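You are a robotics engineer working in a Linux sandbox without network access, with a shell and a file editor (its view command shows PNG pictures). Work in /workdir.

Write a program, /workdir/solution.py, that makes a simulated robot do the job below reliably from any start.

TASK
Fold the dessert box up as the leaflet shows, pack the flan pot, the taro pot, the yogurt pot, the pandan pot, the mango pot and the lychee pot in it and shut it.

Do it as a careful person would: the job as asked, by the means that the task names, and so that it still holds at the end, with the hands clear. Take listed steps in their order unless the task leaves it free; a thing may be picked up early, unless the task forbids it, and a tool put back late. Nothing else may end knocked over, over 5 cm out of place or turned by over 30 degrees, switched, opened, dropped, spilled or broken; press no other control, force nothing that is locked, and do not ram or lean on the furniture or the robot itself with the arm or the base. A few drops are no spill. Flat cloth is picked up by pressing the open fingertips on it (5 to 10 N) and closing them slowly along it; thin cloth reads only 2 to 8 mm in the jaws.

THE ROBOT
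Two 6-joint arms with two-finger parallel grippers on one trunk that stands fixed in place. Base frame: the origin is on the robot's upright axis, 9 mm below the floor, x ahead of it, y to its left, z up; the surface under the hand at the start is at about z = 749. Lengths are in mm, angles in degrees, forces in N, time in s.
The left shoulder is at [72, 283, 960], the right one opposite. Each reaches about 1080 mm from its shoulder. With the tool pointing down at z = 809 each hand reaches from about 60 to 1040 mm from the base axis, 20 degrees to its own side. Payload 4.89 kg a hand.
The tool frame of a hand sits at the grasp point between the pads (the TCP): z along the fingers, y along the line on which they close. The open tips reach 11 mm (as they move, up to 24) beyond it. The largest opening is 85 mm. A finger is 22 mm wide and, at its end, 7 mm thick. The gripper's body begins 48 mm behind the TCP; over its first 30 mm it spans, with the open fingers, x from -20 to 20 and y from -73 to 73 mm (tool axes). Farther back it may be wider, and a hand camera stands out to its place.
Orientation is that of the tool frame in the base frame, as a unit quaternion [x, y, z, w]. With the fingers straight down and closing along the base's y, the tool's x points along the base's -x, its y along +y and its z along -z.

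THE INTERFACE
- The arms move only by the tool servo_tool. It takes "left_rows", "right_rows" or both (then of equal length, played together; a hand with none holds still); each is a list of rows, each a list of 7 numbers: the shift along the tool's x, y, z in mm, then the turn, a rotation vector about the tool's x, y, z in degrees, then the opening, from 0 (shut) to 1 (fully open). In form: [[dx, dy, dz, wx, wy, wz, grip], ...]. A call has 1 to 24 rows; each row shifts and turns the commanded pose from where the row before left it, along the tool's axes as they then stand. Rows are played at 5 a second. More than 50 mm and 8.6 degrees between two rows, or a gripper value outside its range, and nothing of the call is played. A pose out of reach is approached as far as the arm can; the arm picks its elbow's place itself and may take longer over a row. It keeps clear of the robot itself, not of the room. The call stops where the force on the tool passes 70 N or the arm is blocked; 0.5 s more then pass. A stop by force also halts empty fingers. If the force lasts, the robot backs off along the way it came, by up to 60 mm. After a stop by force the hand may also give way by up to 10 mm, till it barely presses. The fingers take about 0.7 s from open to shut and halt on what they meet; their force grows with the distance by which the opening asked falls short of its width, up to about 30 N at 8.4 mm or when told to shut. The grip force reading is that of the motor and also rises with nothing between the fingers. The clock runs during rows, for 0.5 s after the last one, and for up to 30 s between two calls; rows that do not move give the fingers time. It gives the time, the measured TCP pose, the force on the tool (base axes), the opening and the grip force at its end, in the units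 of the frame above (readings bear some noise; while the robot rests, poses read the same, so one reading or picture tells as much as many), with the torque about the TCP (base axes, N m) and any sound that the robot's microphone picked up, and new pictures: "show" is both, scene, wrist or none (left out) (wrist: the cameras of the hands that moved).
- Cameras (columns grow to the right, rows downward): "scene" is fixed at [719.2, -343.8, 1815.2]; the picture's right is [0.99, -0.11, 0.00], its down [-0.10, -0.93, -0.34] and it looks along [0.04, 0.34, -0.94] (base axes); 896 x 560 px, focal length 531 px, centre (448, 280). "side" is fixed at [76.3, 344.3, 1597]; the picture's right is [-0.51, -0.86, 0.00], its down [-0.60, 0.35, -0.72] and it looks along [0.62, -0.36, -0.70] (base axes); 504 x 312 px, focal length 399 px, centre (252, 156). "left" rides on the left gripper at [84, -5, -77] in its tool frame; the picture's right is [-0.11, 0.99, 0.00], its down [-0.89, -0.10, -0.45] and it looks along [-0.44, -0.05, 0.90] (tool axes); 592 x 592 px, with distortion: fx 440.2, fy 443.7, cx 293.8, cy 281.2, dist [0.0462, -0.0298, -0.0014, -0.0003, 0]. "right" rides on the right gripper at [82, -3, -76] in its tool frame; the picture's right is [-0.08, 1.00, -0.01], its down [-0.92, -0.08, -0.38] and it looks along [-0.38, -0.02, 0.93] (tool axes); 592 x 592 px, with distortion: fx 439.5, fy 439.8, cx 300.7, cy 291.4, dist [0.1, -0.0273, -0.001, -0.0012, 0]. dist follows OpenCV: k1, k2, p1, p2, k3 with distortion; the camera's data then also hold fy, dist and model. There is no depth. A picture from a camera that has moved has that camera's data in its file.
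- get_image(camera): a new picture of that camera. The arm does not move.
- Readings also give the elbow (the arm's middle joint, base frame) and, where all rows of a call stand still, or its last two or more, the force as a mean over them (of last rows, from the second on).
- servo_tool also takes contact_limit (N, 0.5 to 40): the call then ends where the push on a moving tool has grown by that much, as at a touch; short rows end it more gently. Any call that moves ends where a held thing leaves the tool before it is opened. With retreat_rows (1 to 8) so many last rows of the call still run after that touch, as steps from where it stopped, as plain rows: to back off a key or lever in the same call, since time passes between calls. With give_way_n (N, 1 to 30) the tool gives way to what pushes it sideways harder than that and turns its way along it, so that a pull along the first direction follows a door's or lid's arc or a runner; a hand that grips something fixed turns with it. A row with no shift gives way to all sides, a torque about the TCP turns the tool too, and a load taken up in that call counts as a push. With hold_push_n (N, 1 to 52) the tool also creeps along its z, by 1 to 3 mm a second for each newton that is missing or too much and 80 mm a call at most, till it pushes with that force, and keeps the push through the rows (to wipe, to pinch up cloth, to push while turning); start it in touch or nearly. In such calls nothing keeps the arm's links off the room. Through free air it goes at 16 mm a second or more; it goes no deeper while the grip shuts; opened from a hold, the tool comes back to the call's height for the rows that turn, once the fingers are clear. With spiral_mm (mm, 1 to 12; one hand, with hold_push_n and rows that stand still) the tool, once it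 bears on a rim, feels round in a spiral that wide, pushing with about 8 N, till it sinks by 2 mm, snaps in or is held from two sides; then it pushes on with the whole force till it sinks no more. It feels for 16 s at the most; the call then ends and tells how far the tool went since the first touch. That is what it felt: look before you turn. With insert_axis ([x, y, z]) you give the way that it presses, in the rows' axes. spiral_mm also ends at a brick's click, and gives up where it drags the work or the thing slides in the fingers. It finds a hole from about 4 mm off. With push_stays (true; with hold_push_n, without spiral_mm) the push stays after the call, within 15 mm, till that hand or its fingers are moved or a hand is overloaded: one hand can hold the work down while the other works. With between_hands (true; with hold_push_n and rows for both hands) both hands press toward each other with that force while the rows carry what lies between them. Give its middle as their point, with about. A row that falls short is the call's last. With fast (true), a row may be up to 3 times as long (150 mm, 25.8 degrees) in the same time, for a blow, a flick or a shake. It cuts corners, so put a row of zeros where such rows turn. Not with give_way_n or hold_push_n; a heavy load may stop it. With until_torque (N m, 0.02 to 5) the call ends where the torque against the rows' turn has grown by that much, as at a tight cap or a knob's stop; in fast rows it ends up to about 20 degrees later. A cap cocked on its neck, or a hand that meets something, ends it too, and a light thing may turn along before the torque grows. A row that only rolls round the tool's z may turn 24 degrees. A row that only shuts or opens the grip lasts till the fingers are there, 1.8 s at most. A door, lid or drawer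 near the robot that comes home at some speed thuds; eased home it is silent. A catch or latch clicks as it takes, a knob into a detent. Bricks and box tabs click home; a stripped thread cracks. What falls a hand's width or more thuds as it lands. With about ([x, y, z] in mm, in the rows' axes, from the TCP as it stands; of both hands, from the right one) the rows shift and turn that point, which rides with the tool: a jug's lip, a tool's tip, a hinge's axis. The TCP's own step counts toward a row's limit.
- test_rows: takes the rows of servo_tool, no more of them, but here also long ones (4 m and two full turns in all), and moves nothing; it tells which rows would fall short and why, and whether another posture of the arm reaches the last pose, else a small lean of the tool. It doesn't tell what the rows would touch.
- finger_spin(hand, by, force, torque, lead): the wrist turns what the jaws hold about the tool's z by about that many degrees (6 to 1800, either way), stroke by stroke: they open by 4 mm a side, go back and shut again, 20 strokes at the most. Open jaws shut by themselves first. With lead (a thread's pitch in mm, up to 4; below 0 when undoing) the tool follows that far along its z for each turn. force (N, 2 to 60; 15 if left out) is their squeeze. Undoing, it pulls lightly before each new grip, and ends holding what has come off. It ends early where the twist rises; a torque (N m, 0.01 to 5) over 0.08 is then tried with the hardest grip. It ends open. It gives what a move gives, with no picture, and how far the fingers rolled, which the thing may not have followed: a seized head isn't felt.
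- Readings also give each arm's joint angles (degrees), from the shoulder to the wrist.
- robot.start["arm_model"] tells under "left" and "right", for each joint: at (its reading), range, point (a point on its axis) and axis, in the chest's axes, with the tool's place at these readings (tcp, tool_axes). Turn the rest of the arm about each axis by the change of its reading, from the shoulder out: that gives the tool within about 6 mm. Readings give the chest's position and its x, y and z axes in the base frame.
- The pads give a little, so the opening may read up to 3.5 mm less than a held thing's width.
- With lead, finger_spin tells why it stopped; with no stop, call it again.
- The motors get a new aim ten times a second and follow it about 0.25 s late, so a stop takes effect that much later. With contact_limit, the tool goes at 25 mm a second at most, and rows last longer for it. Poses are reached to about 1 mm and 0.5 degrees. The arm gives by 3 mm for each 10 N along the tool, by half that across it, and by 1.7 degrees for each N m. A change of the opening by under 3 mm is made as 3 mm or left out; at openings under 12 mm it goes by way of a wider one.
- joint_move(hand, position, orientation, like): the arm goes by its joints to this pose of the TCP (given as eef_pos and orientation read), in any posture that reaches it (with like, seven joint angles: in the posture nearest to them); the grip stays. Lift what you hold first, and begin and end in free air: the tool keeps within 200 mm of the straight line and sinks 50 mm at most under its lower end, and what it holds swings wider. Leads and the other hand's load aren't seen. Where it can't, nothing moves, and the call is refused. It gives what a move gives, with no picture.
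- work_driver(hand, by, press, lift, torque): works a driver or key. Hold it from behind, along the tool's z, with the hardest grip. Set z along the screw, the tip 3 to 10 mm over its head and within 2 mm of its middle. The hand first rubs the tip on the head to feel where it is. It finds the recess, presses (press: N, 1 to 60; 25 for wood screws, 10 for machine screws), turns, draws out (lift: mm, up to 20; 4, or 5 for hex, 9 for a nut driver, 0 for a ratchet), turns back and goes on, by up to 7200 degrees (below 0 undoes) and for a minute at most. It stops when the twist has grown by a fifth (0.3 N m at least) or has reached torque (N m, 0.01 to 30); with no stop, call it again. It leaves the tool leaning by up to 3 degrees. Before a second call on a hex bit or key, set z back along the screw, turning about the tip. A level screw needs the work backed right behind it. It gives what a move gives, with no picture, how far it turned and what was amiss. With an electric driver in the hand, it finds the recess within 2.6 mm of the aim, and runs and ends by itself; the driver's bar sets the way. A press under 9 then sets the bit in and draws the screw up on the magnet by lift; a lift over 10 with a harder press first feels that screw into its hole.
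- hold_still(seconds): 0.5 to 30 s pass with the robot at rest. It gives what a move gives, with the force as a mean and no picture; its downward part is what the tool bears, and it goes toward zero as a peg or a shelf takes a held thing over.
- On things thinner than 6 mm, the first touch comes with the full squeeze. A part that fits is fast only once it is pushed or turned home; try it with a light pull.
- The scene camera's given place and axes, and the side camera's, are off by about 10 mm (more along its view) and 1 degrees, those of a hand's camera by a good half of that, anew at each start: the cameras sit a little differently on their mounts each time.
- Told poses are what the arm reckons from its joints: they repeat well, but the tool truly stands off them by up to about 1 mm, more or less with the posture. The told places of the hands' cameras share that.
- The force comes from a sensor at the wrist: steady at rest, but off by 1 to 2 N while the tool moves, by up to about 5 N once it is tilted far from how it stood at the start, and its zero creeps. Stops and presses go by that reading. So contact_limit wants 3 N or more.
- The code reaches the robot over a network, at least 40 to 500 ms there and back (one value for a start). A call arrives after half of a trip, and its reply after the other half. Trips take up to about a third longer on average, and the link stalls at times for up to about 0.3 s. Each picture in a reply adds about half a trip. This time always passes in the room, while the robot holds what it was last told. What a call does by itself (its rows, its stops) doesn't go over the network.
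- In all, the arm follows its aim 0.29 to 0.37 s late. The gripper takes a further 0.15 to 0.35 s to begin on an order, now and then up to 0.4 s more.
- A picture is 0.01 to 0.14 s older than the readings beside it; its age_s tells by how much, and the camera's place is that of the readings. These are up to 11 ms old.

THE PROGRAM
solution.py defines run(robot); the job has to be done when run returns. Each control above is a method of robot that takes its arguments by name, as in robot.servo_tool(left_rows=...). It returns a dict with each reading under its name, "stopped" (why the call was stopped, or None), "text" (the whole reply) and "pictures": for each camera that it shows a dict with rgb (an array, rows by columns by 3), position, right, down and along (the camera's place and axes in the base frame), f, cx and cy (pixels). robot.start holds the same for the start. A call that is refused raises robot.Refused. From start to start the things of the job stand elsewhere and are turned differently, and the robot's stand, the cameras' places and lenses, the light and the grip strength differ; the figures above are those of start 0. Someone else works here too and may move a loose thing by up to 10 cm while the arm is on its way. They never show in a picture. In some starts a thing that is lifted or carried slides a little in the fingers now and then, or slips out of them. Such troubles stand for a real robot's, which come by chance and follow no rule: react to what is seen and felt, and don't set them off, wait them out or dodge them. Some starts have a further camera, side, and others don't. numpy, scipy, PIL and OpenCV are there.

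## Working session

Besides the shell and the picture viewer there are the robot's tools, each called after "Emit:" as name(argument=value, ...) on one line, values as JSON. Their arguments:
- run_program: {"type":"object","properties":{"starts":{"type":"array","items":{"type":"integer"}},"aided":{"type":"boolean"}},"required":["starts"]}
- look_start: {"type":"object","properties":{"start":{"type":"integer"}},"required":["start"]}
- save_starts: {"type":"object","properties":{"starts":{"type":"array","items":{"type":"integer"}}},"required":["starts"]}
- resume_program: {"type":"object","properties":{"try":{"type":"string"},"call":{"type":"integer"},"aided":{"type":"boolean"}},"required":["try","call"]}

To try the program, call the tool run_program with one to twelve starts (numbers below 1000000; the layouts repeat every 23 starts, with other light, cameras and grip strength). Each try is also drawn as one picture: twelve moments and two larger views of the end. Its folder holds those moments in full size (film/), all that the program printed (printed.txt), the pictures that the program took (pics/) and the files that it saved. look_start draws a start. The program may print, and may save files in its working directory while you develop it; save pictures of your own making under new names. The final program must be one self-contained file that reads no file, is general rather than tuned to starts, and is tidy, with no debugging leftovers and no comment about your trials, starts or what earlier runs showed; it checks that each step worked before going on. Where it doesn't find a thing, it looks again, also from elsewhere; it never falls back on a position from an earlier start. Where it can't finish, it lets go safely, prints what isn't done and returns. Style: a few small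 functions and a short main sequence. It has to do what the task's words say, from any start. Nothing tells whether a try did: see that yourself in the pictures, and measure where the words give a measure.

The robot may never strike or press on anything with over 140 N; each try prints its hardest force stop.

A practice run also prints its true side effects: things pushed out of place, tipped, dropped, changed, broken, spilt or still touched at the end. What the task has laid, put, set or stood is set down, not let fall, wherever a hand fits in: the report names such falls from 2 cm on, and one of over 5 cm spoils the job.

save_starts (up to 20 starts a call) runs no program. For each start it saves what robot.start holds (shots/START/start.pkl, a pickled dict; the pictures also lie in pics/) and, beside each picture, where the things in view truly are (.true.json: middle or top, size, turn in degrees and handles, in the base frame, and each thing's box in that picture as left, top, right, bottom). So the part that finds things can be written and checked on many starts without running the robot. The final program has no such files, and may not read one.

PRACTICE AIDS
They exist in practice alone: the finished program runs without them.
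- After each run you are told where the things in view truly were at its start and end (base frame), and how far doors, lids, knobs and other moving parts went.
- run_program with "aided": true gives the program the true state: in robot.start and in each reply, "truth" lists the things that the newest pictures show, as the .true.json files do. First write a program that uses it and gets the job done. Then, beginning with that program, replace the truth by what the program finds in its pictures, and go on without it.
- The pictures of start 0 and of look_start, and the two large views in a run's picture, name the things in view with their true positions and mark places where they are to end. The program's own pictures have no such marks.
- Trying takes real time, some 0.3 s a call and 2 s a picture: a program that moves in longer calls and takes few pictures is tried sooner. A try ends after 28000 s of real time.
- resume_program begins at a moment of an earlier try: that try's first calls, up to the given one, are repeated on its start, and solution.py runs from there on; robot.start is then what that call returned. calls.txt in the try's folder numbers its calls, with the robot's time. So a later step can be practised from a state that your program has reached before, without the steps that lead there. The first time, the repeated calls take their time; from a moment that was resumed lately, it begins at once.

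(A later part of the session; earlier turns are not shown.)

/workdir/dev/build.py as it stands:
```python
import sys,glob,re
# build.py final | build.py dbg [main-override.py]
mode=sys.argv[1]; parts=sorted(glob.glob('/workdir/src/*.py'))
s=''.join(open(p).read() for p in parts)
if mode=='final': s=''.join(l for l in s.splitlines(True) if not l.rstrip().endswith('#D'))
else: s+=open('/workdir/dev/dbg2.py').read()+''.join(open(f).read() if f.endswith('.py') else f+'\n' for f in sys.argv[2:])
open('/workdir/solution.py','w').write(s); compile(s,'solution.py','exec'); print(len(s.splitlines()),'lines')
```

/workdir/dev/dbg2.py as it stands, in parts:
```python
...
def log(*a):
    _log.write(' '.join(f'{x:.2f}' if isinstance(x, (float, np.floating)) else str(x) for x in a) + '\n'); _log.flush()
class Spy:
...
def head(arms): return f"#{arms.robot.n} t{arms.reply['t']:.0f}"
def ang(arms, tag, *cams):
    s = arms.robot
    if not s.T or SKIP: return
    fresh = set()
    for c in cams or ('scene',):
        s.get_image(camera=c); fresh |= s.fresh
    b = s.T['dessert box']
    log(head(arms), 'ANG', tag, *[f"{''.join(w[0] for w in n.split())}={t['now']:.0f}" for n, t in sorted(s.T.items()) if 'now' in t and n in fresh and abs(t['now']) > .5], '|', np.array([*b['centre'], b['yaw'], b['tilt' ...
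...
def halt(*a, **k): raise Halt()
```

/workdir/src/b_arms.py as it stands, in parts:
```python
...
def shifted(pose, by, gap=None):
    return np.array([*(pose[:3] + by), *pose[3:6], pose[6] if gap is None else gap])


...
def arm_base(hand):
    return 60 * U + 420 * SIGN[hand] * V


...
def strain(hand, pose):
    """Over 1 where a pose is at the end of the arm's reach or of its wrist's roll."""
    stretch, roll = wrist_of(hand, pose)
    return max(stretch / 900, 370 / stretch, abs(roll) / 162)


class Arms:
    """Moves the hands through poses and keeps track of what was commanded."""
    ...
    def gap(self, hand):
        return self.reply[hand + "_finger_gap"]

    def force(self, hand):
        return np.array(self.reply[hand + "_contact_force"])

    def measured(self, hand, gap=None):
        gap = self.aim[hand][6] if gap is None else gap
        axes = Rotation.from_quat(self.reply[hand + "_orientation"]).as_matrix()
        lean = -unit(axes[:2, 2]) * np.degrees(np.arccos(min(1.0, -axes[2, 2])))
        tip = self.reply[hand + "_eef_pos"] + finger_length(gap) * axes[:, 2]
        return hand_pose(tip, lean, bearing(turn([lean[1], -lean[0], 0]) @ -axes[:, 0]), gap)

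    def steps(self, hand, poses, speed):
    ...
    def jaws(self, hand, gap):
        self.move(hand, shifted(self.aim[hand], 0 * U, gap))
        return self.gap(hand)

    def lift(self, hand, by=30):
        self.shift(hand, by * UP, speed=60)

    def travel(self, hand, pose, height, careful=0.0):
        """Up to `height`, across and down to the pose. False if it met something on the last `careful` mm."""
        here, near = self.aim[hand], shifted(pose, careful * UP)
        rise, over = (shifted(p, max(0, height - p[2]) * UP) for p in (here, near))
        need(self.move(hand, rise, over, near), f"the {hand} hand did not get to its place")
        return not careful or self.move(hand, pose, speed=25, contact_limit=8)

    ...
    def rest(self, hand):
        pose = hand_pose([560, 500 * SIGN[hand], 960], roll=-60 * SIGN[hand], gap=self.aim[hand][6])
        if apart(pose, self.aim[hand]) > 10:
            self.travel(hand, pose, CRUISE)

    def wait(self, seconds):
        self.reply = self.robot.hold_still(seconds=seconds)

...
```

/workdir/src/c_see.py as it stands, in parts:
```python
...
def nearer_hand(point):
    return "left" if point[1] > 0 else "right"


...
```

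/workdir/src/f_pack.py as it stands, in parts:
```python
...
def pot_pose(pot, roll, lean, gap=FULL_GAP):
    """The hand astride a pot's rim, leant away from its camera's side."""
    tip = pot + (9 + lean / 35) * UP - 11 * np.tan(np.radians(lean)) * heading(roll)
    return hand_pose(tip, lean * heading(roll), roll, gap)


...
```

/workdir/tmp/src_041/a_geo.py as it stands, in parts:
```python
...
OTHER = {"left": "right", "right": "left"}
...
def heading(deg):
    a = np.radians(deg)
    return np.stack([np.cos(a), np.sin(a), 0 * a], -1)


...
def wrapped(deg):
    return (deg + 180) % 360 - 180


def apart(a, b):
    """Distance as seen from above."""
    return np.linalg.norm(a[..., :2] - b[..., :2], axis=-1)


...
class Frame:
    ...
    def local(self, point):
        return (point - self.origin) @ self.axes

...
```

```bash
cd /workdir && cat runs/046_start108/log.txt | cut -c1-250; ls runs/046_start108/film; grep -n -E "ear|hold|ANG|locate|sweep|>>" runs/045_start62/log.txt | sed -n 1,50p | cut -c1-250
```

```text
#15 t13 coarse [745.9 -97.6 726. ] 199.15 [90.6 79.5 53.5] 1.00
#33 t55 fine [747.5 -94.  733.3] 199.24 [90.4 80.6 53.3] 1.00 1.00 {'left': array([-0.6,  1. , -2.5,  0.1,  0. , -0.1]), 'right': array([-4.7,  0.5, -5.6, -0.3,  0.1, -0.1])}
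#33 t55 table [595.7   0.  733.3] -10.24 [ 888.  208.  776.  154.  918.   66.  940. -430.  734. -516.  604. -422.]
plan (np.float64(32.75042664684611), -75) [(1, 'left', array([796., 180.])), (2, 'left', array([820., 268.])), (3, 'right', array([ 884., -468.]))]
#40 t71 took 1 l [775.7 153.4] 208.00 roll 285 w 46.13 44.00 15.10
#42 t74 put [-0.   0.2 -0.5] [-0.2  0.6  2.6] 44.00 None
#50 t89 took 2 l [918.5  65.6] 796.00 roll 210 w 45.65 43.20 15.50
#52 t94 put [ 0.3  0.3 -1. ] [-0.7  1.   0.2] 43.20 None
#61 t112 took 3 r [ 940.6 -430.8] 180.00 roll 105 w 45.53 44.00 16.30
#63 t115 put [ 0.8 -0.6 -0.6] [1.  0.5 3.1] 44.00 None
#73 t134 locate [689.1 -46.9 733.3] 200.76 [90.4 80.6 53.3] 1.00 [-5.1  5.7  0. ]
#77 t143 hold l [-45.9 -56.7   5. ] e[-0.9 -0.1 15.5] F[ 3.3 -2.9 32.7] g42.4
#82 t156 sweep 162 r [ 45.2 -10.   14.4] e[2.8 0.  7.7] F[ 8.7  0.6 14.9] g21.6
#84 t165 pinch r [83.5 -9.7 41.8] e[-0.1  0.3  1.7] F[-4.   0.   3.4] g3.2
   >>#86 stopped in row 3 (left hand): the held thing left the tool; the commanded pose is now the measured one
#94 t190 carried r [90.  20.3 20.7] e[-0.4  0.3 -0.6] F[ 0.2 -0.4 -0.2] g2.8
#100 t199 locate [608.1 -78.2 733.3] -100.29 [90.4 80.6 53.3] 1.00 [-0.3  1.1  0. ]
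#104 t210 hold r [42.   8.8  2.9] e[ 0.   0.8 13.4] F[ 2.1 -2.9 31.5] g42.4
#109 t223 sweep 163 l [-44.  -63.7  14.3] e[-1.6 -0.1  7.3] F[-7.7 -2.3 14.2] g22.0
#111 t231 pinch l [-82.6 -64.3  42.7] e[ 1.  -0.7  2.5] F[ 1.6 -0.3  5. ] g2.8
#116 t246 ear 2.5 l [-85.2 -53.7  19.7] e[-1.3 -0.6 -1.1] F[-3.8 -2.5 -1.9] g17.2
#117 t248 ear l [-90.7 -53.8  19.8] e[-1.8 -0.7 -1.4] F[-5.5 -3.8 -0.2] g6.8
   >>#122 stopped in row 6 (left hand): the held thing left the tool; the commanded pose is now the measured one
#124 t264 ear 1.2 l [-84.7  55.9  24.3] e[-0.8  2.9  3.5] F[-2.9  7.3  3.7] g16.8
#125 t265 ear l [-90.   54.7  22.7] e[-1.1  1.6  1.5] F[-3.1  5.7  1. ] g0.0
   >>#130 stopped in row 4 (right hand): the held thing left the tool; the commanded pose is now the measured one
00_0s.png
01_21s.png
02_41s.png
03_63s.png
04_82s.png
05_101s.png
06_123s.png
07_153s.png
08_181s.png
09_203s.png
10_244s.png
11_283s.png
11:#73 t146 locate [704.6 -49.8 732.9] 200.19 [90.4 80.3 53.3] TRUE [0.6 0. ] -0.19 1.00 [-3.6  5.   0. ]
12:#77 t160 hold r [-26.7  50.1   5.4] e[-1.7  0.1 15.9] F[ 5.8 -1.2 32.1] g41.9
13:#82 t175 sweep 162 l [ 43.7 -44.3  15.1] e[1.4 0.7 8.3] F[ 6.8 -2.4 14.9] g21.4
14:#83 t175 ANG folded rbe=-76 rfe=-76 rs=160 | [ 706.  -50.  734. -160.    0.]
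16:#87 t186 ANG released rbe=-42 rfe=-42 rs=94 | [ 707.  -50.  734. -160.    0.]
17:   >>#88 stopped in row 3 (right hand): the held thing left the tool; the commanded pose is now the measured one
19:#102 t223 locate [607.3 -79.  732.9] -100.16 [90.4 80.3 53.3] TRUE [ 1.  -0.1] 0.16 1.00 [0.7 0.3 0. ]
20:#106 t235 hold r [42.2  8.4  3.4] e[ 0.2  0.4 13.9] F[ 2.7 -6.2 35.8] g41.9
21:#111 t249 sweep 162 l [-44.1 -63.9  14.7] e[-1.8 -0.7  8. ] F[-7.7 -2.9 16.4] g22.4
22:#112 t249 ANG folded lfe=-76 ls=160 rbe=-42 rs=90 | [ 608.  -80.  734. -100.    0.]
24:#116 t260 ANG released lfe=-35 ls=94 rbe=-42 rfe=-42 rs=90 | [ 609.  -80.  734. -100.    0.]
25:#120 t274 ear 0.4 l [-83.9 -53.2  20.8] e[ 0.  -0.4 -0. ] F[ 1.2 -0.7  0. ] g17.2
26:#121 t276 ear l [-88.8 -52.9  21.7] e[ 0.1 -0.1  0.4] F[1.9 0.3 1.8] g7.6
27:#123 t278 ANG released fw=-1 lfe=94 ls=85 rbe=-42 rs=90 | [ 610.  -80.  734. -100.    0.]
28:#127 t291 ear 0.6 l [-84.   52.7  21. ] e[-0.1 -0.   0.2] F[-0.7  0.8 -1.1] g16.8
29:#128 t292 ear l [-88.6  52.7  21.7] e[ 0.3 -0.1  0.4] F[0.8 2.2 0.2] g8.2
30:#130 t294 ANG released fw=-1 lbe=92 ls=86 rbe=-42 rfe=-42 rs=90 | [ 610.  -80.  734. -100.    0.]
31:   >>#131 stopped in row 3 (right hand): the held thing left the tool; the commanded pose is now the measured one
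32:#137 t313 hold l [-42.6   7.7   3.5] e[-0.6 -0.3 14. ] F[-0.5 -6.4 28.3] g41.6
33:#141 t328 ear 0.6 r [83.6 52.9 21.3] e[-0.3  0.1  0.5] F[1.6 0.8 0.3] g18.2
34:   >>#142 stopped in row 3 (left hand): the held thing left the tool; the commanded pose is now the measured one
35:#144 t333 ear r [88.7 53.6 21.3] e[-0.2  0.8  0. ] F[0.5 2.4 1.2] g7.9
36:#146 t335 ANG released fw=-1 lbe=92 lfe=94 ls=86 rbe=101 rs=86 | [ 610.  -80.  734. -100.    0.]
37:#150 t348 ear 4.2 r [ 86.8 -54.5  19.5] e[ 2.9 -1.7 -1.3] F[ 8.4 -4.4 -0.3] g18.5
38:#151 t349 ear r [ 92.6 -54.3  20.3] e[ 3.6 -1.6 -1. ] F[ 9.6 -4.2 -0.1] g5.9
39:#153 t351 ANG released fw=-1 lbe=92 lfe=94 ls=86 rfe=92 | [619. -80. 734. -96.   0.]
40:   >>#154 stopped in row 3 (left hand): the held thing left the tool; the commanded pose is now the measured one
41:#161 t368 locate [617.1 -79.4 732.9] -95.96 [90.4 80.3 53.3] TRUE [ 0.6 -0. ] -0.04 0.81 [-1.4  9.7  0. ]
42:#165 t380 hold r [-12.7  61.9   4.6] e[ 1.3 -0.1 15.1] F[ 3.7 -6.4 34.3] g41.6
43:#168 t395 sweep 92 l [-40.2 -56.3 110.1] e[-0.2  0.4 -0.2] F[ 1.8 -1.4  0.9] g45.5
44:#169 t395 ANG folded fw=86 iw=6 lbe=92 lfe=94 ls=86 rbe=101 wt=7 | [618. -80. 734. -96.   0.]
46:#173 t402 ANG released fw=48 iw=1 lbe=92 lfe=94 ls=86 rbe=101 wt=1 | [618. -80. 734. -96.   0.]
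48:#177 t412 ANG over fw=91 iw=12 lbe=92 lfe=94 ls=87 rbe=101 wt=71 | [619. -80. 734. -96.   0.]
56:#185 t424 ANG squeeze fw=90 iw=106 lbe=92 lfe=90 ls=91 rbe=101 wt=75 | [617. -80. 734. -96.   0.]
57:   >>#188 heard: click, click
59:#189 t433 ANG press fw=90 iw=90 lbe=92 lfe=90 ls=91 rbe=101 wt=90 | [618. -80. 734. -96.   0.]
60:   >>#190 stopped in row 3 (right hand): the held thing left the tool; the commanded pose is now the measured one
63:#211 t489 locate [ 801.8 -114.2  732.9] 80.00 [90.4 80.3 53.3] TRUE [-0.8 -0.3] 0.00 1.00 [-0.9  0.8  0. ]
64:#215 t502 hold r [-34.5  -0.1   6. ] e[ 0.5 -0.1 16.5] F[-2.7  6.5 36.5] g41.6
65:#218 t515 sweep 90 l [ 50.2  59.2 246.9] e[0.2 1.7 0.9] F[-2.5  1.   0.8] g45.5
66:#219 t515 ANG folded bw=81 fw=90 iw=90 lbe=92 lfe=90 ls=91 lf=2 wt=90 | [ 803. -115.  734.   80.    0.]
68:#223 t526 ANG released bw=43 fw=90 iw=90 lbe=92 lfe=90 ls=90 lf=1 wt=90 | [ 803. -115.  734.   80.    0.]
69:   >>#225 stopped in row 3 (right hand): the held thing left the tool; the commanded pose is now the measured one
70:#231 t540 locate [ 803.1 -115.4  732.9] 79.99 [90.4 80.3 53.3] TRUE [0.4 0.1] 0.01 0.86 [-1.  -1.5  0. ]
71:#235 t553 hold l [ 26.  198.8   3.7] e[ 1.   1.  14.2] F[ 1.3  9.7 30.9] g0.0
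72:#239 t566 sweep 168 r [-45.9 248.9   9.7] e[0.8 0.1 2.9] F[-1.3 -0.6  4.3] g21.1
73:#240 t566 ANG folded bw=31 lbe=91 llw=168 lf=1 rbe=100 rs=90 | [ 791. -113.  775.   80.   31.]
75:#244 t578 ANG released bw=31 lbe=91 llw=98 lf=1 rbe=100 rs=90 | [ 791. -113.  775.   80.   31.]
76:#249 t597 hold r [-25.5 197.7   3.9] e[-0.5 -0.1 14.4] F[-4.   8.1 34. ] g0.0
77:#253 t610 sweep 166 l [ 47.1 249.8  10.8] e[0.3 1.  4. ] F[-1.5 -0.2  4.7] g21.4
```

View /workdir/runs/046_start108/film.png

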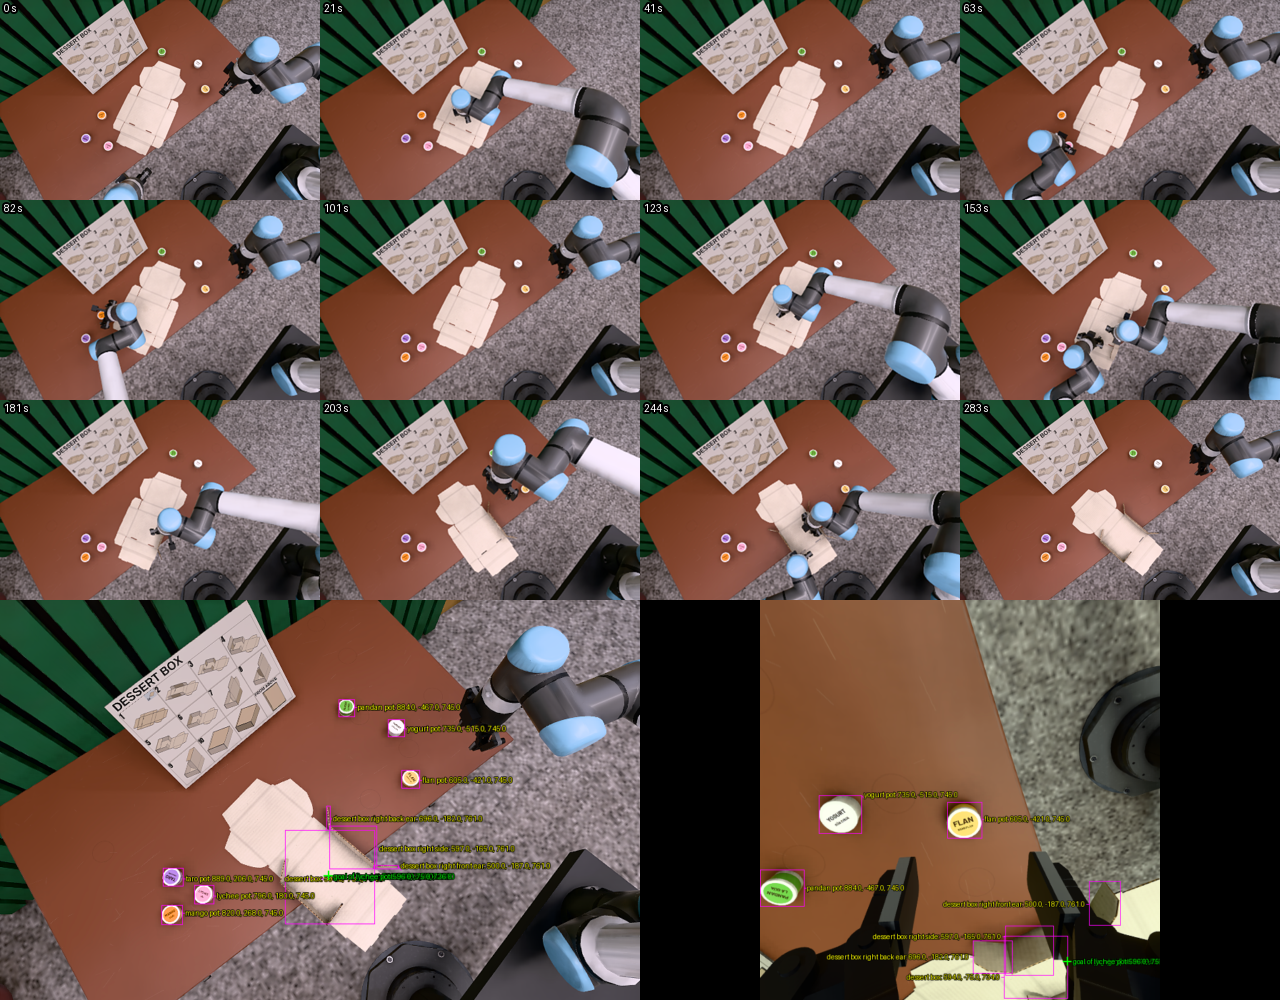

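```bash
cd /workdir && cat > dev/t_ear.py <<'E'

_fold_ear = fold_ear
def fold_ear(arms, box, hand, end):
    if SKIP: return _fold_ear(arms, box, hand, end)
    move = Arms.move
    def slow(self, h, *poses, speed=190, **o):
        if speed > 100 or o: return move(self, h, *poses, speed=speed, **o)
        for p in self.steps(h, poses, speed)[1:]:
            r = move(self, h, p, speed=speed * 1.2, **o)
            log(head(arms), 'row', *[f"{k[0]} {box.local(arms.measured(k)[:3])} F{arms.force(k) @ box.axes} g{arms.gap(k)}" for k in (h, OTHER[h])], 'Tq', np.array(arms.reply[OTHER[h] + '_torque'])[2])
            ang(arms, 'r', h)
        return r
    Arms.move = slow
    try: _fold_ear(arms, box, hand, end)
    finally: Arms.move = move
    halt()
_run2 = run
def run(robot):
    if robot.start['t'] < 700: return _run2(robot)
    robot = Spy(robot); arms = Arms(robot); hand = 'right' if robot.start['t'] < 800 else 'left'
    for ask in (45, 44, 43, 42, 41, 40, 39, 38, 37, 36, 30):
        arms.jaws(hand, ask); log(head(arms), ask, arms.gap(hand), arms.reply[hand + '_finger_force'], arms.force(hand))
        arms.wait(1); log('      ', arms.gap(hand), arms.reply[hand + '_finger_force'], arms.force(hand))
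        arms.jaws(hand, 58)
E
python3 dev/build.py dbg "RESUME=('046_start108',111)" dev/t_ear.py
```

```text
1267 lines
```

Emit:
resume_program(try="046_start108", call=111, aided=true)

```text
start 108: the program ran to its end; ended at 281 s after 73 calls; force stops 0; side effects: flan box is still touched; picture: runs/047_start108/film.png
truly, at the start (base frame, mm): dessert box middle [747.0, -94.0, 734.0], turned -161.0 degrees; flan pot middle [605.0, -421.0, 745.0], turned 167.0 degrees; dessert box inside top [748.0, -96.0, 735.0], turned -161.0 degrees; taro pot middle [889.0, 206.0, 745.0], turned 21.0 degrees; yogurt pot middle [735.0, -515.0, 745.0], turned -179.0 degrees; pandan pot middle [940.0, -430.0, 745.0], turned -54.0 degrees; mango pot middle [919.0, 67.0, 745.0], turned -117.0 degrees; lychee pot middle [776.0, 153.0, 745.0], turned -161.0 degrees; dessert box inner wall middle [693.0, 63.0, 734.0], turned to -0.0 degrees (shut 90.0, open 0.0); dessert box right lid wing middle [717.0, -329.0, 734.0], turned to 0.0 degrees (shut 90.0, open 0.0); dessert box right front ear middle [603.0, -34.0, 734.0], turned to -0.0 degrees (shut 90.0, open 0.0); dessert box wall top middle [702.0, 35.0, 734.0], turned to -0.0 degrees (shut 90.0, open 0.0); dessert box right back ear middle [672.0, -233.0, 734.0], turned to 0.0 degrees (shut 90.0, open 0.0); dessert box front wall middle [712.0, 7.0, 734.0], turned to -0.0 degrees (shut 90.0, open 0.0); dessert box right side middle [637.0, -133.0, 734.0], turned to 0.0 degrees (shut 90.0, open 0.0); dessert box lid middle [816.0, -291.0, 734.0], turned to 0.0 degrees (shut 90.0, open 0.0)
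truly, at the end (base frame, mm): dessert box middle [613.0, -79.0, 734.0], turned -101.0 degrees; flan pot middle [605.0, -421.0, 745.0], turned 167.0 degrees; dessert box inside top [615.0, -79.0, 735.0], turned -101.0 degrees; taro pot middle [889.0, 206.0, 745.0], turned 21.0 degrees; yogurt pot middle [735.0, -515.0, 745.0], turned -179.0 degrees; pandan pot middle [884.0, -467.0, 745.0], turned -57.0 degrees; mango pot middle [820.0, 268.0, 745.0], turned -106.0 degrees; lychee pot middle [796.0, 180.0, 745.0], turned -158.0 degrees; dessert box left front ear middle [555.0, -1.0, 762.0], turned to 98.2 degrees (shut 90.0, open 0.0); dessert box right side middle [595.0, -167.0, 761.0], turned to 89.9 degrees (shut 90.0, open 0.0); dessert box front wall middle [508.0, -57.0, 734.0], turned to -0.0 degrees (shut 90.0, open 0.0); dessert box wall top middle [479.0, -52.0, 734.0], turned to 0.0 degrees (shut 90.0, open 0.0); dessert box left side middle [632.0, 11.0, 761.0], turned to 86.4 degrees (shut 90.0, open 0.0); dessert box right back ear middle [688.0, -206.0, 761.0], turned to -42.2 degrees (shut 90.0, open 0.0); dessert box back wall middle [718.0, -100.0, 734.0], turned to 0.0 degrees (shut 90.0, open 0.0); dessert box inner wall middle [450.0, -46.0, 734.0], turned to 0.0 degrees (shut 90.0, open 0.0)
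truly, parts that move: dessert box inner wall turns from 90 (shut) to 0 (open) degrees: -0 at the start, -0 to -0 on the way, 0 at the end; dessert box right lid wing turns from 90 (shut) to 0 (open) degrees: 0 at the start, 0 to 0 on the way, 0 at the end; dessert box right front ear turns from 90 (shut) to 0 (open) degrees: -0 at the start, -77.4 to -0 on the way, -42.3 at the end; dessert box wall top turns from 90 (shut) to 0 (open) degrees: -0 at the start, -0 to -0 on the way, 0 at the end; dessert box right back ear turns from 90 (shut) to 0 (open) degrees: 0 at the start, -77.4 to 0 on the way, -42.2 at the end; dessert box front wall turns from 90 (shut) to 0 (open) degrees: -0 at the start, -0 to -0 on the way, -0 at the end; dessert box right side turns from 90 (shut) to 0 (open) degrees: 0 at the start, 0 to 160.7 on the way, 89.9 at the end; dessert box lid turns from 90 (shut) to 0 (open) degrees: 0 at the start, 0 to 0 on the way, 0 at the end
```

Emit:
resume_program(try="046_start99", call=292, aided=true)

```text
start 99: the program ran to its end; ended at 794 s after 33 calls; force stops 0; side effects: order pandan broken; the hand isn't clear of order pandan; picture: runs/048_start99/film.png
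truly, at the start (base frame, mm): dessert box middle [762.0, 18.0, 735.0], turned 169.0 degrees; flan pot middle [697.0, -361.0, 745.0], turned -146.0 degrees; dessert box inside top [762.0, 16.0, 737.0], turned 169.0 degrees; taro pot middle [836.0, 301.0, 745.0], turned 54.0 degrees; yogurt pot middle [984.0, 250.0, 745.0], turned -53.0 degrees; pandan pot middle [939.0, -393.0, 745.0], turned 134.0 degrees; mango pot middle [666.0, 263.0, 745.0], turned -154.0 degrees; lychee pot middle [1020.0, -211.0, 745.0], turned -120.0 degrees; dessert box right front ear middle [655.0, 150.0, 735.0], turned to -0.0 degrees (shut 90.0, open 0.0); dessert box right lid wing middle [603.0, -164.0, 735.0], turned to 0.0 degrees (shut 90.0, open 0.0); dessert box lid flap middle [703.0, -279.0, 735.0], turned to 0.0 degrees (shut 90.0, open 0.0); dessert box lid middle [721.0, -185.0, 735.0], turned to 0.0 degrees (shut 90.0, open 0.0); dessert box inner wall middle [794.0, 177.0, 735.0], turned to -0.0 degrees (shut 90.0, open 0.0); dessert box wall top middle [788.0, 149.0, 735.0], turned to -0.0 degrees (shut 90.0, open 0.0); dessert box right back ear middle [613.0, -60.0, 735.0], turned to 0.0 degrees (shut 90.0, open 0.0); dessert box front wall middle [783.0, 121.0, 735.0], turned to -0.0 degrees (shut 90.0, open 0.0)
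truly, at the end (base frame, mm): dessert box middle [662.0, -31.0, 735.0], turned 90.0 degrees; flan pot middle [697.0, -361.0, 745.0], turned -146.0 degrees; dessert box inside top [660.0, -31.0, 737.0], turned 90.0 degrees; taro pot middle [685.0, -31.0, 748.0], turned 55.0 degrees; yogurt pot middle [886.0, 381.0, 745.0], turned -46.0 degrees; pandan pot middle [885.0, -410.0, 745.0], turned 133.0 degrees; mango pot middle [669.0, 292.0, 745.0], turned -157.0 degrees; lychee pot middle [876.0, -325.0, 745.0], turned -125.0 degrees; dessert box left front ear middle [739.0, -105.0, 760.0], turned to 89.6 degrees (shut 90.0, open 0.0); dessert box left side middle [662.0, -137.0, 761.0], turned to 90.6 degrees (shut 90.0, open 0.0); dessert box front wall middle [743.0, -31.0, 761.0], turned to 89.4 degrees (shut 90.0, open 0.0); dessert box wall top middle [740.0, -31.0, 786.0], turned to 89.8 degrees (shut 90.0, open 0.0); dessert box inner wall middle [736.0, -31.0, 761.0], turned to 89.4 degrees (shut 90.0, open 0.0); dessert box left back ear middle [585.0, -108.0, 760.0], turned to 91.1 degrees (shut 90.0, open 0.0)
truly, parts that move: dessert box right front ear turns from 90 (shut) to 0 (open) degrees: -0 at the start, -77.7 to 172 on the way, 89.6 at the end; dessert box right lid wing turns from 90 (shut) to 0 (open) degrees: 0 at the start, 0 to 168.3 on the way, 98.2 at the end; dessert box lid flap turns from 90 (shut) to 0 (open) degrees: 0 at the start, -1 to 97.6 on the way, 55.1 at the end; dessert box lid turns from 90 (shut) to 0 (open) degrees: 0 at the start, -0.5 to 0.1 on the way, -0.3 at the end; dessert box inner wall turns from 90 (shut) to 0 (open) degrees: -0 at the start, -0.9 to 103.1 on the way, 89.4 at the end; dessert box wall top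 turns from 90 (shut) to 0 (open) degrees: -0 at the start, -0 to 98.6 on the way, 89.8 at the end; dessert box right back ear turns from 90 (shut) to 0 (open) degrees: 0 at the start, -77.7 to 172 on the way, 93.2 at the end; dessert box front wall turns from 90 (shut) to 0 (open) degrees: -0 at the start, -0.7 to 90.6 on the way, 89.4 at the end
```

```bash
cd /workdir && cat runs/048_start99/log.txt | cut -c1-200; cat runs/047_start108/log.txt | sed 's/^#[0-9]* t[0-9]* //' | paste - - | cut -c1-230
```

```text
#1 t742 45 45.60 1.80 [0.3 0.7 0.4]
       45.60 2.00 [0.4 0.9 0.5]
   >>#4 heard: crack
#4 t746 44 40.80 23.30 [0.2 0.5 0.4]
       45.60 0.10 [ 0.2  0.8 -0.4]
#7 t751 43 43.50 0.20 [ 0.4  0.8 -0.2]
       43.50 0.10 [ 0.3  0.6 -0.2]
#10 t756 42 42.90 2.30 [ 0.5  0.9 -0.2]
       42.90 2.40 [0.8 1.2 0.1]
#13 t761 41 41.90 6.50 [0.5 0.5 0.1]
       41.90 6.70 [0.5 0.7 0. ]
#16 t766 40 41.90 8.20 [ 0.6  0.5 -0.1]
       41.90 8.20 [0.3 0.4 0.1]
#19 t771 39 41.60 11.50 [ 0.4  0.5 -0.3]
       41.60 11.40 [ 0.5  0.7 -0.4]
#22 t776 38 41.30 17.90 [0.7 0.4 0.5]
       41.30 17.00 [0.7 0.6 0.4]
#25 t781 37 40.80 17.90 [ 0.2  0.6 -0.5]
       41.30 18.80 [ 0.2  0.8 -0.2]
#28 t786 36 40.80 23.90 [0.2 1.  0.1]
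       40.30 23.00 [ 0.2  0.9 -0.3]
#31 t791 30 37.60 30.00 [ 0.4  0.6 -0.7]
       35.20 26.80 [ 0.2  0.6 -0.5]
plan (np.float64(32.75042664684611), -75) [(1, 'left', array([796., 180.])), (2, 'left', array([820., 268.])), (3, 'right', array([ 884., -468.]))]	RESUMED at pinch 2 111
ANG released lfe=-39 ls=93 rbe=-42 rfe=-42 rs=90 | [ 610.  -79.  734. -100.    0.]	row l [-162.5 -104.     9.5] F[-0.5  0.3  1. ] g0.0 r [41.8  9.7  3.1] F[ 2.1 -1.9 32.7] g42.4 Tq 0.04
ANG r lfe=-39 ls=93 rbe=-42 rfe=-42 rs=90 | [ 610.  -78.  734. -100.    0.]	row l [-156.7 -109.7    9.4] F[-0.4  0.7  0.2] g0.0 r [41.8  9.7  3.1] F[ 2.2 -1.8 32.1] g42.4 Tq 0.05
ANG r lfe=-39 ls=93 rbe=-42 rfe=-42 rs=90 | [ 610.  -78.  734. -100.    0.]	row l [-150.3 -115.6    9.9] F[-0.8  0.5  0.3] g0.0 r [41.8  9.7  3.1] F[ 1.7 -1.9 32.3] g42.4 Tq 0.04
ANG r lfe=-39 ls=93 rbe=-42 rfe=-42 rs=90 | [ 610.  -78.  734. -100.    0.]	row l [-145.6 -121.9    9.7] F[-0.6  0.6  0.2] g0.0 r [41.8  9.7  3.1] F[ 1.7 -1.9 32.2] g42.4 Tq 0.06
ANG r lfe=-39 ls=93 rbe=-42 rfe=-42 rs=90 | [ 610.  -78.  734. -100.    0.]	row l [-136.9 -125.1    9.3] F[-0.6  0.9  0.4] g0.0 r [41.8  9.7  3.1] F[ 1.8 -2.  32.6] g42.4 Tq 0.05
ANG r lfe=-39 ls=93 rbe=-42 rfe=-42 rs=90 | [ 610.  -78.  734. -100.    0.]	row l [-129.1 -129.7    9.1] F[-2.4 -1.   0.4] g0.0 r [41.7  9.6  3.1] F[ 1.8 -1.7 32.3] g42.4 Tq 0.02
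ANG r lfe=-35 ls=94 rbe=-42 rfe=-42 rs=90 | [ 610.  -78.  734. -100.    0.]	row l [-120.9 -133.5    9.2] F[-3.1 -4.   0.3] g0.0 r [41.8  9.8  3.1] F[ 1.7 -1.4 32.1] g42.4 Tq 0.00
ANG r lfe=-26 ls=96 rbe=-42 rfe=-42 rs=90 | [ 610.  -78.  734. -100.    0.]	row l [-110.4 -134.5    8.5] F[-2.9 -7.5 -0.4] g0.0 r [42.  10.7  3.1] F[ 1.8  0.1 31.9] g42.4 Tq -0.33
ANG r lfe=-14 rbe=-42 rfe=-42 rs=90 | [ 612.  -79.  734. -101.    0.]	row l [-100.4 -135.4    7.4] F[-2.1 -7.1 -1.3] g0.0 r [41.9 11.   3.1] F[ 1.6  0.1 31.2] g42.4 Tq -0.44
ANG r lfe=-3 rbe=-42 rfe=-42 rs=90 | [ 612.  -79.  734. -101.    0.]	row l [ -89.7 -133.1    8. ] F[-0.5 -4.2 -1.3] g0.0 r [41.7 11.3  3.1] F[ 1.3  0.8 31.3] g42.4 Tq -0.45
ANG r lfe=11 rbe=-42 rfe=-42 rs=90 | [ 613.  -79.  734. -102.    0.]	row l [ -80.  -128.9    9.5] F[ 1.6 -6.1  1.5] g0.0 r [41.5 11.3  3.1] F[ 0.6  1.6 30.9] g42.4 Tq -0.43
ANG r lfe=25 rbe=-42 rfe=-42 rs=90 | [ 614.  -79.  734. -102.    0.]	row l [ -72.  -122.4    8.9] F[ 0.2 -1.5  0.4] g0.0 r [41.5 11.4  3. ] F[ 0.8  1.4 31.1] g42.4 Tq -0.42
ANG r lfe=38 rbe=-42 rfe=-42 rs=90 | [ 614.  -79.  734. -102.    0.]	row l [ -67.6 -114.1   15.3] F[-1.1  0.  -0.6] g0.0 r [41.5 11.4  3. ] F[ 0.3  1.5 30.9] g42.4 Tq -0.39
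ANG r lfe=48 rbe=-42 rfe=-42 rs=90 | [ 614.  -79.  734. -102.    0.]	row l [ -62.3 -106.1   21. ] F[-0.9 -0.8 -0.8] g0.0 r [41.5 11.3  3. ] F[ 0.8  1.2 31.2] g42.4 Tq -0.35
ANG r lfe=60 ls=84 rbe=-42 rs=90 | [ 614.  -79.  734. -102.    0.]	row l [-60.2 -96.8  21.6] F[-1.3 -1.6  0.1] g0.0 r [41.5 11.3  3. ] F[ 0.9  1.3 31.5] g42.4 Tq -0.35
ANG r lfe=71 ls=84 rbe=-42 rs=90 | [ 614.  -79.  734. -102.    0.]	row l [-69.4 -96.9  21. ] F[ 0.3 -1.   0. ] g18.0 r [41.5 11.3  3. ] F[ 1.2  1.1 31.2] g42.4 Tq -0.32
ANG r lfe=71 ls=85 rbe=-42 rs=90 | [ 614.  -79.  734. -102.    0.]	row l [-78.3 -96.1  20.8] F[ 0.3 -0.4 -0.1] g36.0 r [41.5 11.3  3. ] F[ 0.9  1.3 31.2] g42.4 Tq -0.30
ANG r lfe=72 ls=86 rbe=-42 rs=90 | [ 614.  -79.  734. -102.    0.]	row l [-87.  -97.1  20.2] F[ 0.7 -0.7  0.2] g54.0 r [41.5 11.2  3. ] F[ 0.9  1.5 31.2] g42.4 Tq -0.27
ANG r lfe=71 ls=86 rbe=-42 rs=90 | [ 614.  -79.  734. -102.    0.]	row l [-88.7 -87.8  20.4] F[-0.1 -1.8  0.2] g54.0 r [41.5 11.2  3. ] F[ 0.8  1.2 31.2] g42.4 Tq -0.28
ANG r lfe=83 ls=86 rbe=-42 rs=90 | [ 614.  -79.  734. -102.    0.]	row l [-89.5 -77.2  20.6] F[ 0.1 -1.5  0.2] g51.2 r [41.5 11.2  3. ] F[ 1.   1.3 31.1] g42.4 Tq -0.24
ANG r lfe=99 ls=84 rbe=-42 rfe=-42 rs=90 | [ 614.  -79.  734. -102.    0.]	row l [-90.5 -70.6  20.4] F[-0.3 -1.5 -0.3] g51.2 r [41.5 11.2  3. ] F[ 1.1  1.2 31.4] g42.4 Tq -0.23
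ANG r lfe=112 ls=84 rbe=-42 rfe=-42 rs=90 | [ 614.  -79.  734. -102.    0.]	row l [-91.1 -63.2  20.9] F[ 0.  -1.7 -0.1] g51.2 r [41.5 11.2  3. ] F[ 1.   1.1 31.3] g42.4 Tq -0.24
ANG r lfe=124 ls=84 rbe=-42 rfe=-42 rs=90 | [ 614.  -79.  734. -102.    0.]	row l [-91.4 -55.2  20.7] F[ 0.3 -1.5  0.7] g51.2 r [41.5 11.2  3. ] F[ 1.1  1.3 31.4] g42.4 Tq -0.23
ANG r lfe=135 ls=84 rbe=-42 rfe=-42 rs=90 | [ 614.  -79.  734. -102.    0.]	row l [-84.3 -54.   21.1] F[-2.6 -1.4  0.3] g17.6 r [41.5 11.2  3. ] F[ 1.5  1.  31.1] g42.4 Tq -0.22
ANG r lfe=155 ls=91 rbe=-42 rfe=-42 rs=90 | [ 614.  -79.  734. -102.    0.]	ear 1.5 l [-84.3 -54.   21.1] e[-0.3 -0.9  0.3] F[-2.6 -1.4  0.3] g17.6
row l [-90.9 -53.8  21.5] F[-4.6 -1.9 -0.4] g6.8 r [41.7 11.2  3. ] F[ 1.5  1.3 31.2] g42.4 Tq -0.13	ANG r lfe=172 ls=88 rbe=-42 rfe=-42 rs=90 | [ 614.  -79.  734. -102.    0.]
row l [-90.8 -54.1  21.5] F[-4.6 -2.6  0.6] g6.8 r [41.7 11.2  3. ] F[ 1.7  1.4 30.8] g42.4 Tq -0.08	ANG r lfe=172 ls=88 rbe=-42 rfe=-42 rs=90 | [ 613.  -79.  734. -102.    0.]
row l [-90.8 -54.2  21.6] F[-4.  -3.2  0. ] g6.8 r [41.8 11.2  3. ] F[ 2.   1.3 31.3] g42.4 Tq -0.11	ANG r lfe=172 ls=87 rbe=-42 rfe=-42 rs=90 | [ 613.  -79.  734. -101.    0.]
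ear l [-90.8 -54.2  21.6] e[-1.8 -1.1  0.4] F[-4.  -3.2  0. ] g6.8	row l [-90.9 -55.6  20.7] F[-0.2 -0.1  0.2] g50.0 r [41.8 11.2  3. ] F[ 2.   1.4 31.2] g42.4 Tq -0.05
ANG r lfe=137 ls=87 rbe=-42 rfe=-42 rs=90 | [ 613.  -79.  734. -101.    0.]	row l [-90.7 -62.8  19.8] F[-0.4  0.2  0.1] g50.0 r [41.8 11.2  3. ] F[ 2.   1.3 31.2] g42.4 Tq -0.06
ANG r lfe=127 ls=86 rbe=-42 rfe=-42 rs=90 | [ 613.  -79.  734. -101.    0.]	row l [-90.3 -70.2  19.7] F[-0.2 -0.3  0.1] g50.4 r [41.8 11.2  3. ] F[ 1.6  1.3 31.1] g42.4 Tq -0.05
ANG r lfe=116 ls=86 rbe=-42 rfe=-42 rs=90 | [ 613.  -79.  734. -101.    0.]	row l [-89.  -77.6  19.1] F[-0.1  0.2 -0.2] g53.2 r [41.7 11.2  3. ] F[ 1.5  1.2 31.2] g42.4 Tq -0.04
ANG r lfe=100 ls=86 rbe=-42 rfe=-42 rs=90 | [ 613.  -79.  734. -101.    0.]	row l [-89.8 -84.6  19.5] F[-0.6 -0.3 -0.3] g53.2 r [41.7 11.2  3. ] F[ 1.7  1.1 31.2] g42.4 Tq -0.04
ANG r lfe=98 ls=86 rbe=-42 rfe=-42 rs=90 | [ 613.  -79.  734. -101.    0.]	row l [-89.5 -91.7  19.1] F[-0.4  0.6 -0.3] g53.2 r [41.7 11.2  3. ] F[ 1.7  1.1 31.2] g42.4 Tq -0.05
ANG r lfe=98 ls=86 rbe=-42 rs=90 | [ 613.  -79.  734. -101.    0.]	row l [-89.  -98.8  19.7] F[-0.9  0.5 -0.1] g53.2 r [41.7 11.2  3. ] F[ 1.4  1.4 30.9] g42.4 Tq -0.05
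ANG r lfe=98 ls=86 rbe=-42 rs=90 | [ 613.  -79.  734. -101.    0.]	ANG released lfe=98 ls=86 rbe=-42 rs=90 | [ 613.  -79.  734. -101.    0.]
HALT	
```

```bash
cd /workdir
cat > dev/t_grip.py <<'E'

def run(robot):
    robot = Spy(robot); arms = Arms(robot)
    pots = sorted((n, t) for n, t in robot.T.items() if n.endswith('pot'))
    for k, (n, t) in enumerate(pots):
        p = np.array([*t['centre'][:2], t['foot_top_z'][0]]); W = t['size'][0]; hand = nearer_hand(p)
        lean = 35 if apart(p, arm_base(hand)) > 880 else 0
        others = np.array([u['centre'] for m, u in pots if m != n])
        def cost(roll):
            f = p + 45 * heading(roll + np.array([90, 270]))
            return 1000 * max(strain(hand, pot_pose(p, roll, lean)), 0.98) + 0.05 * abs(wrapped(roll - 180)) - min(55, min(apart(others, x).min() for x in f))
        roll = min(range(0, 360, 5), key=cost)
        arms.rest(OTHER[hand])
        try: arms.travel(hand, pot_pose(p, roll, lean, W + 14), p[2] + 110, 30)
        except Trouble: log('skip', n); continue
        mode = k % 3
        log('POT', n, W, hand, lean, 'mode', mode)
        def rd(): return f"{W - arms.gap(hand):.1f}/{arms.reply[hand + '_finger_force']:.0f}"
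        out = []
        for d in (0, 0.5, 1, 1.5, 2, 2.5, 3, 4, 5, 6, 7, 8, 10):
            if mode == 1: arms.jaws(hand, W + 3.2)
            if mode == 2: arms.move(hand, *[shifted(arms.aim[hand], 0 * U, W - d + g) for g in (9.6, 6.4, 3.2, 3.2, 0, 0)])
            else: arms.jaws(hand, W - d)
            a = rd() + ('CRACK' if 'crack' in arms.reply['text'] else ''); arms.wait(1)
            out.append(f"{d}:{a}>{rd()}" + ('CRACK' if 'crack' in arms.reply['text'] else ''))
            arms.jaws(hand, W + 14)
        log('   ', *out)
        arms.lift(hand, 60)
E
python3 dev/build.py dbg dev/t_grip.py
```

```text
1270 lines
```

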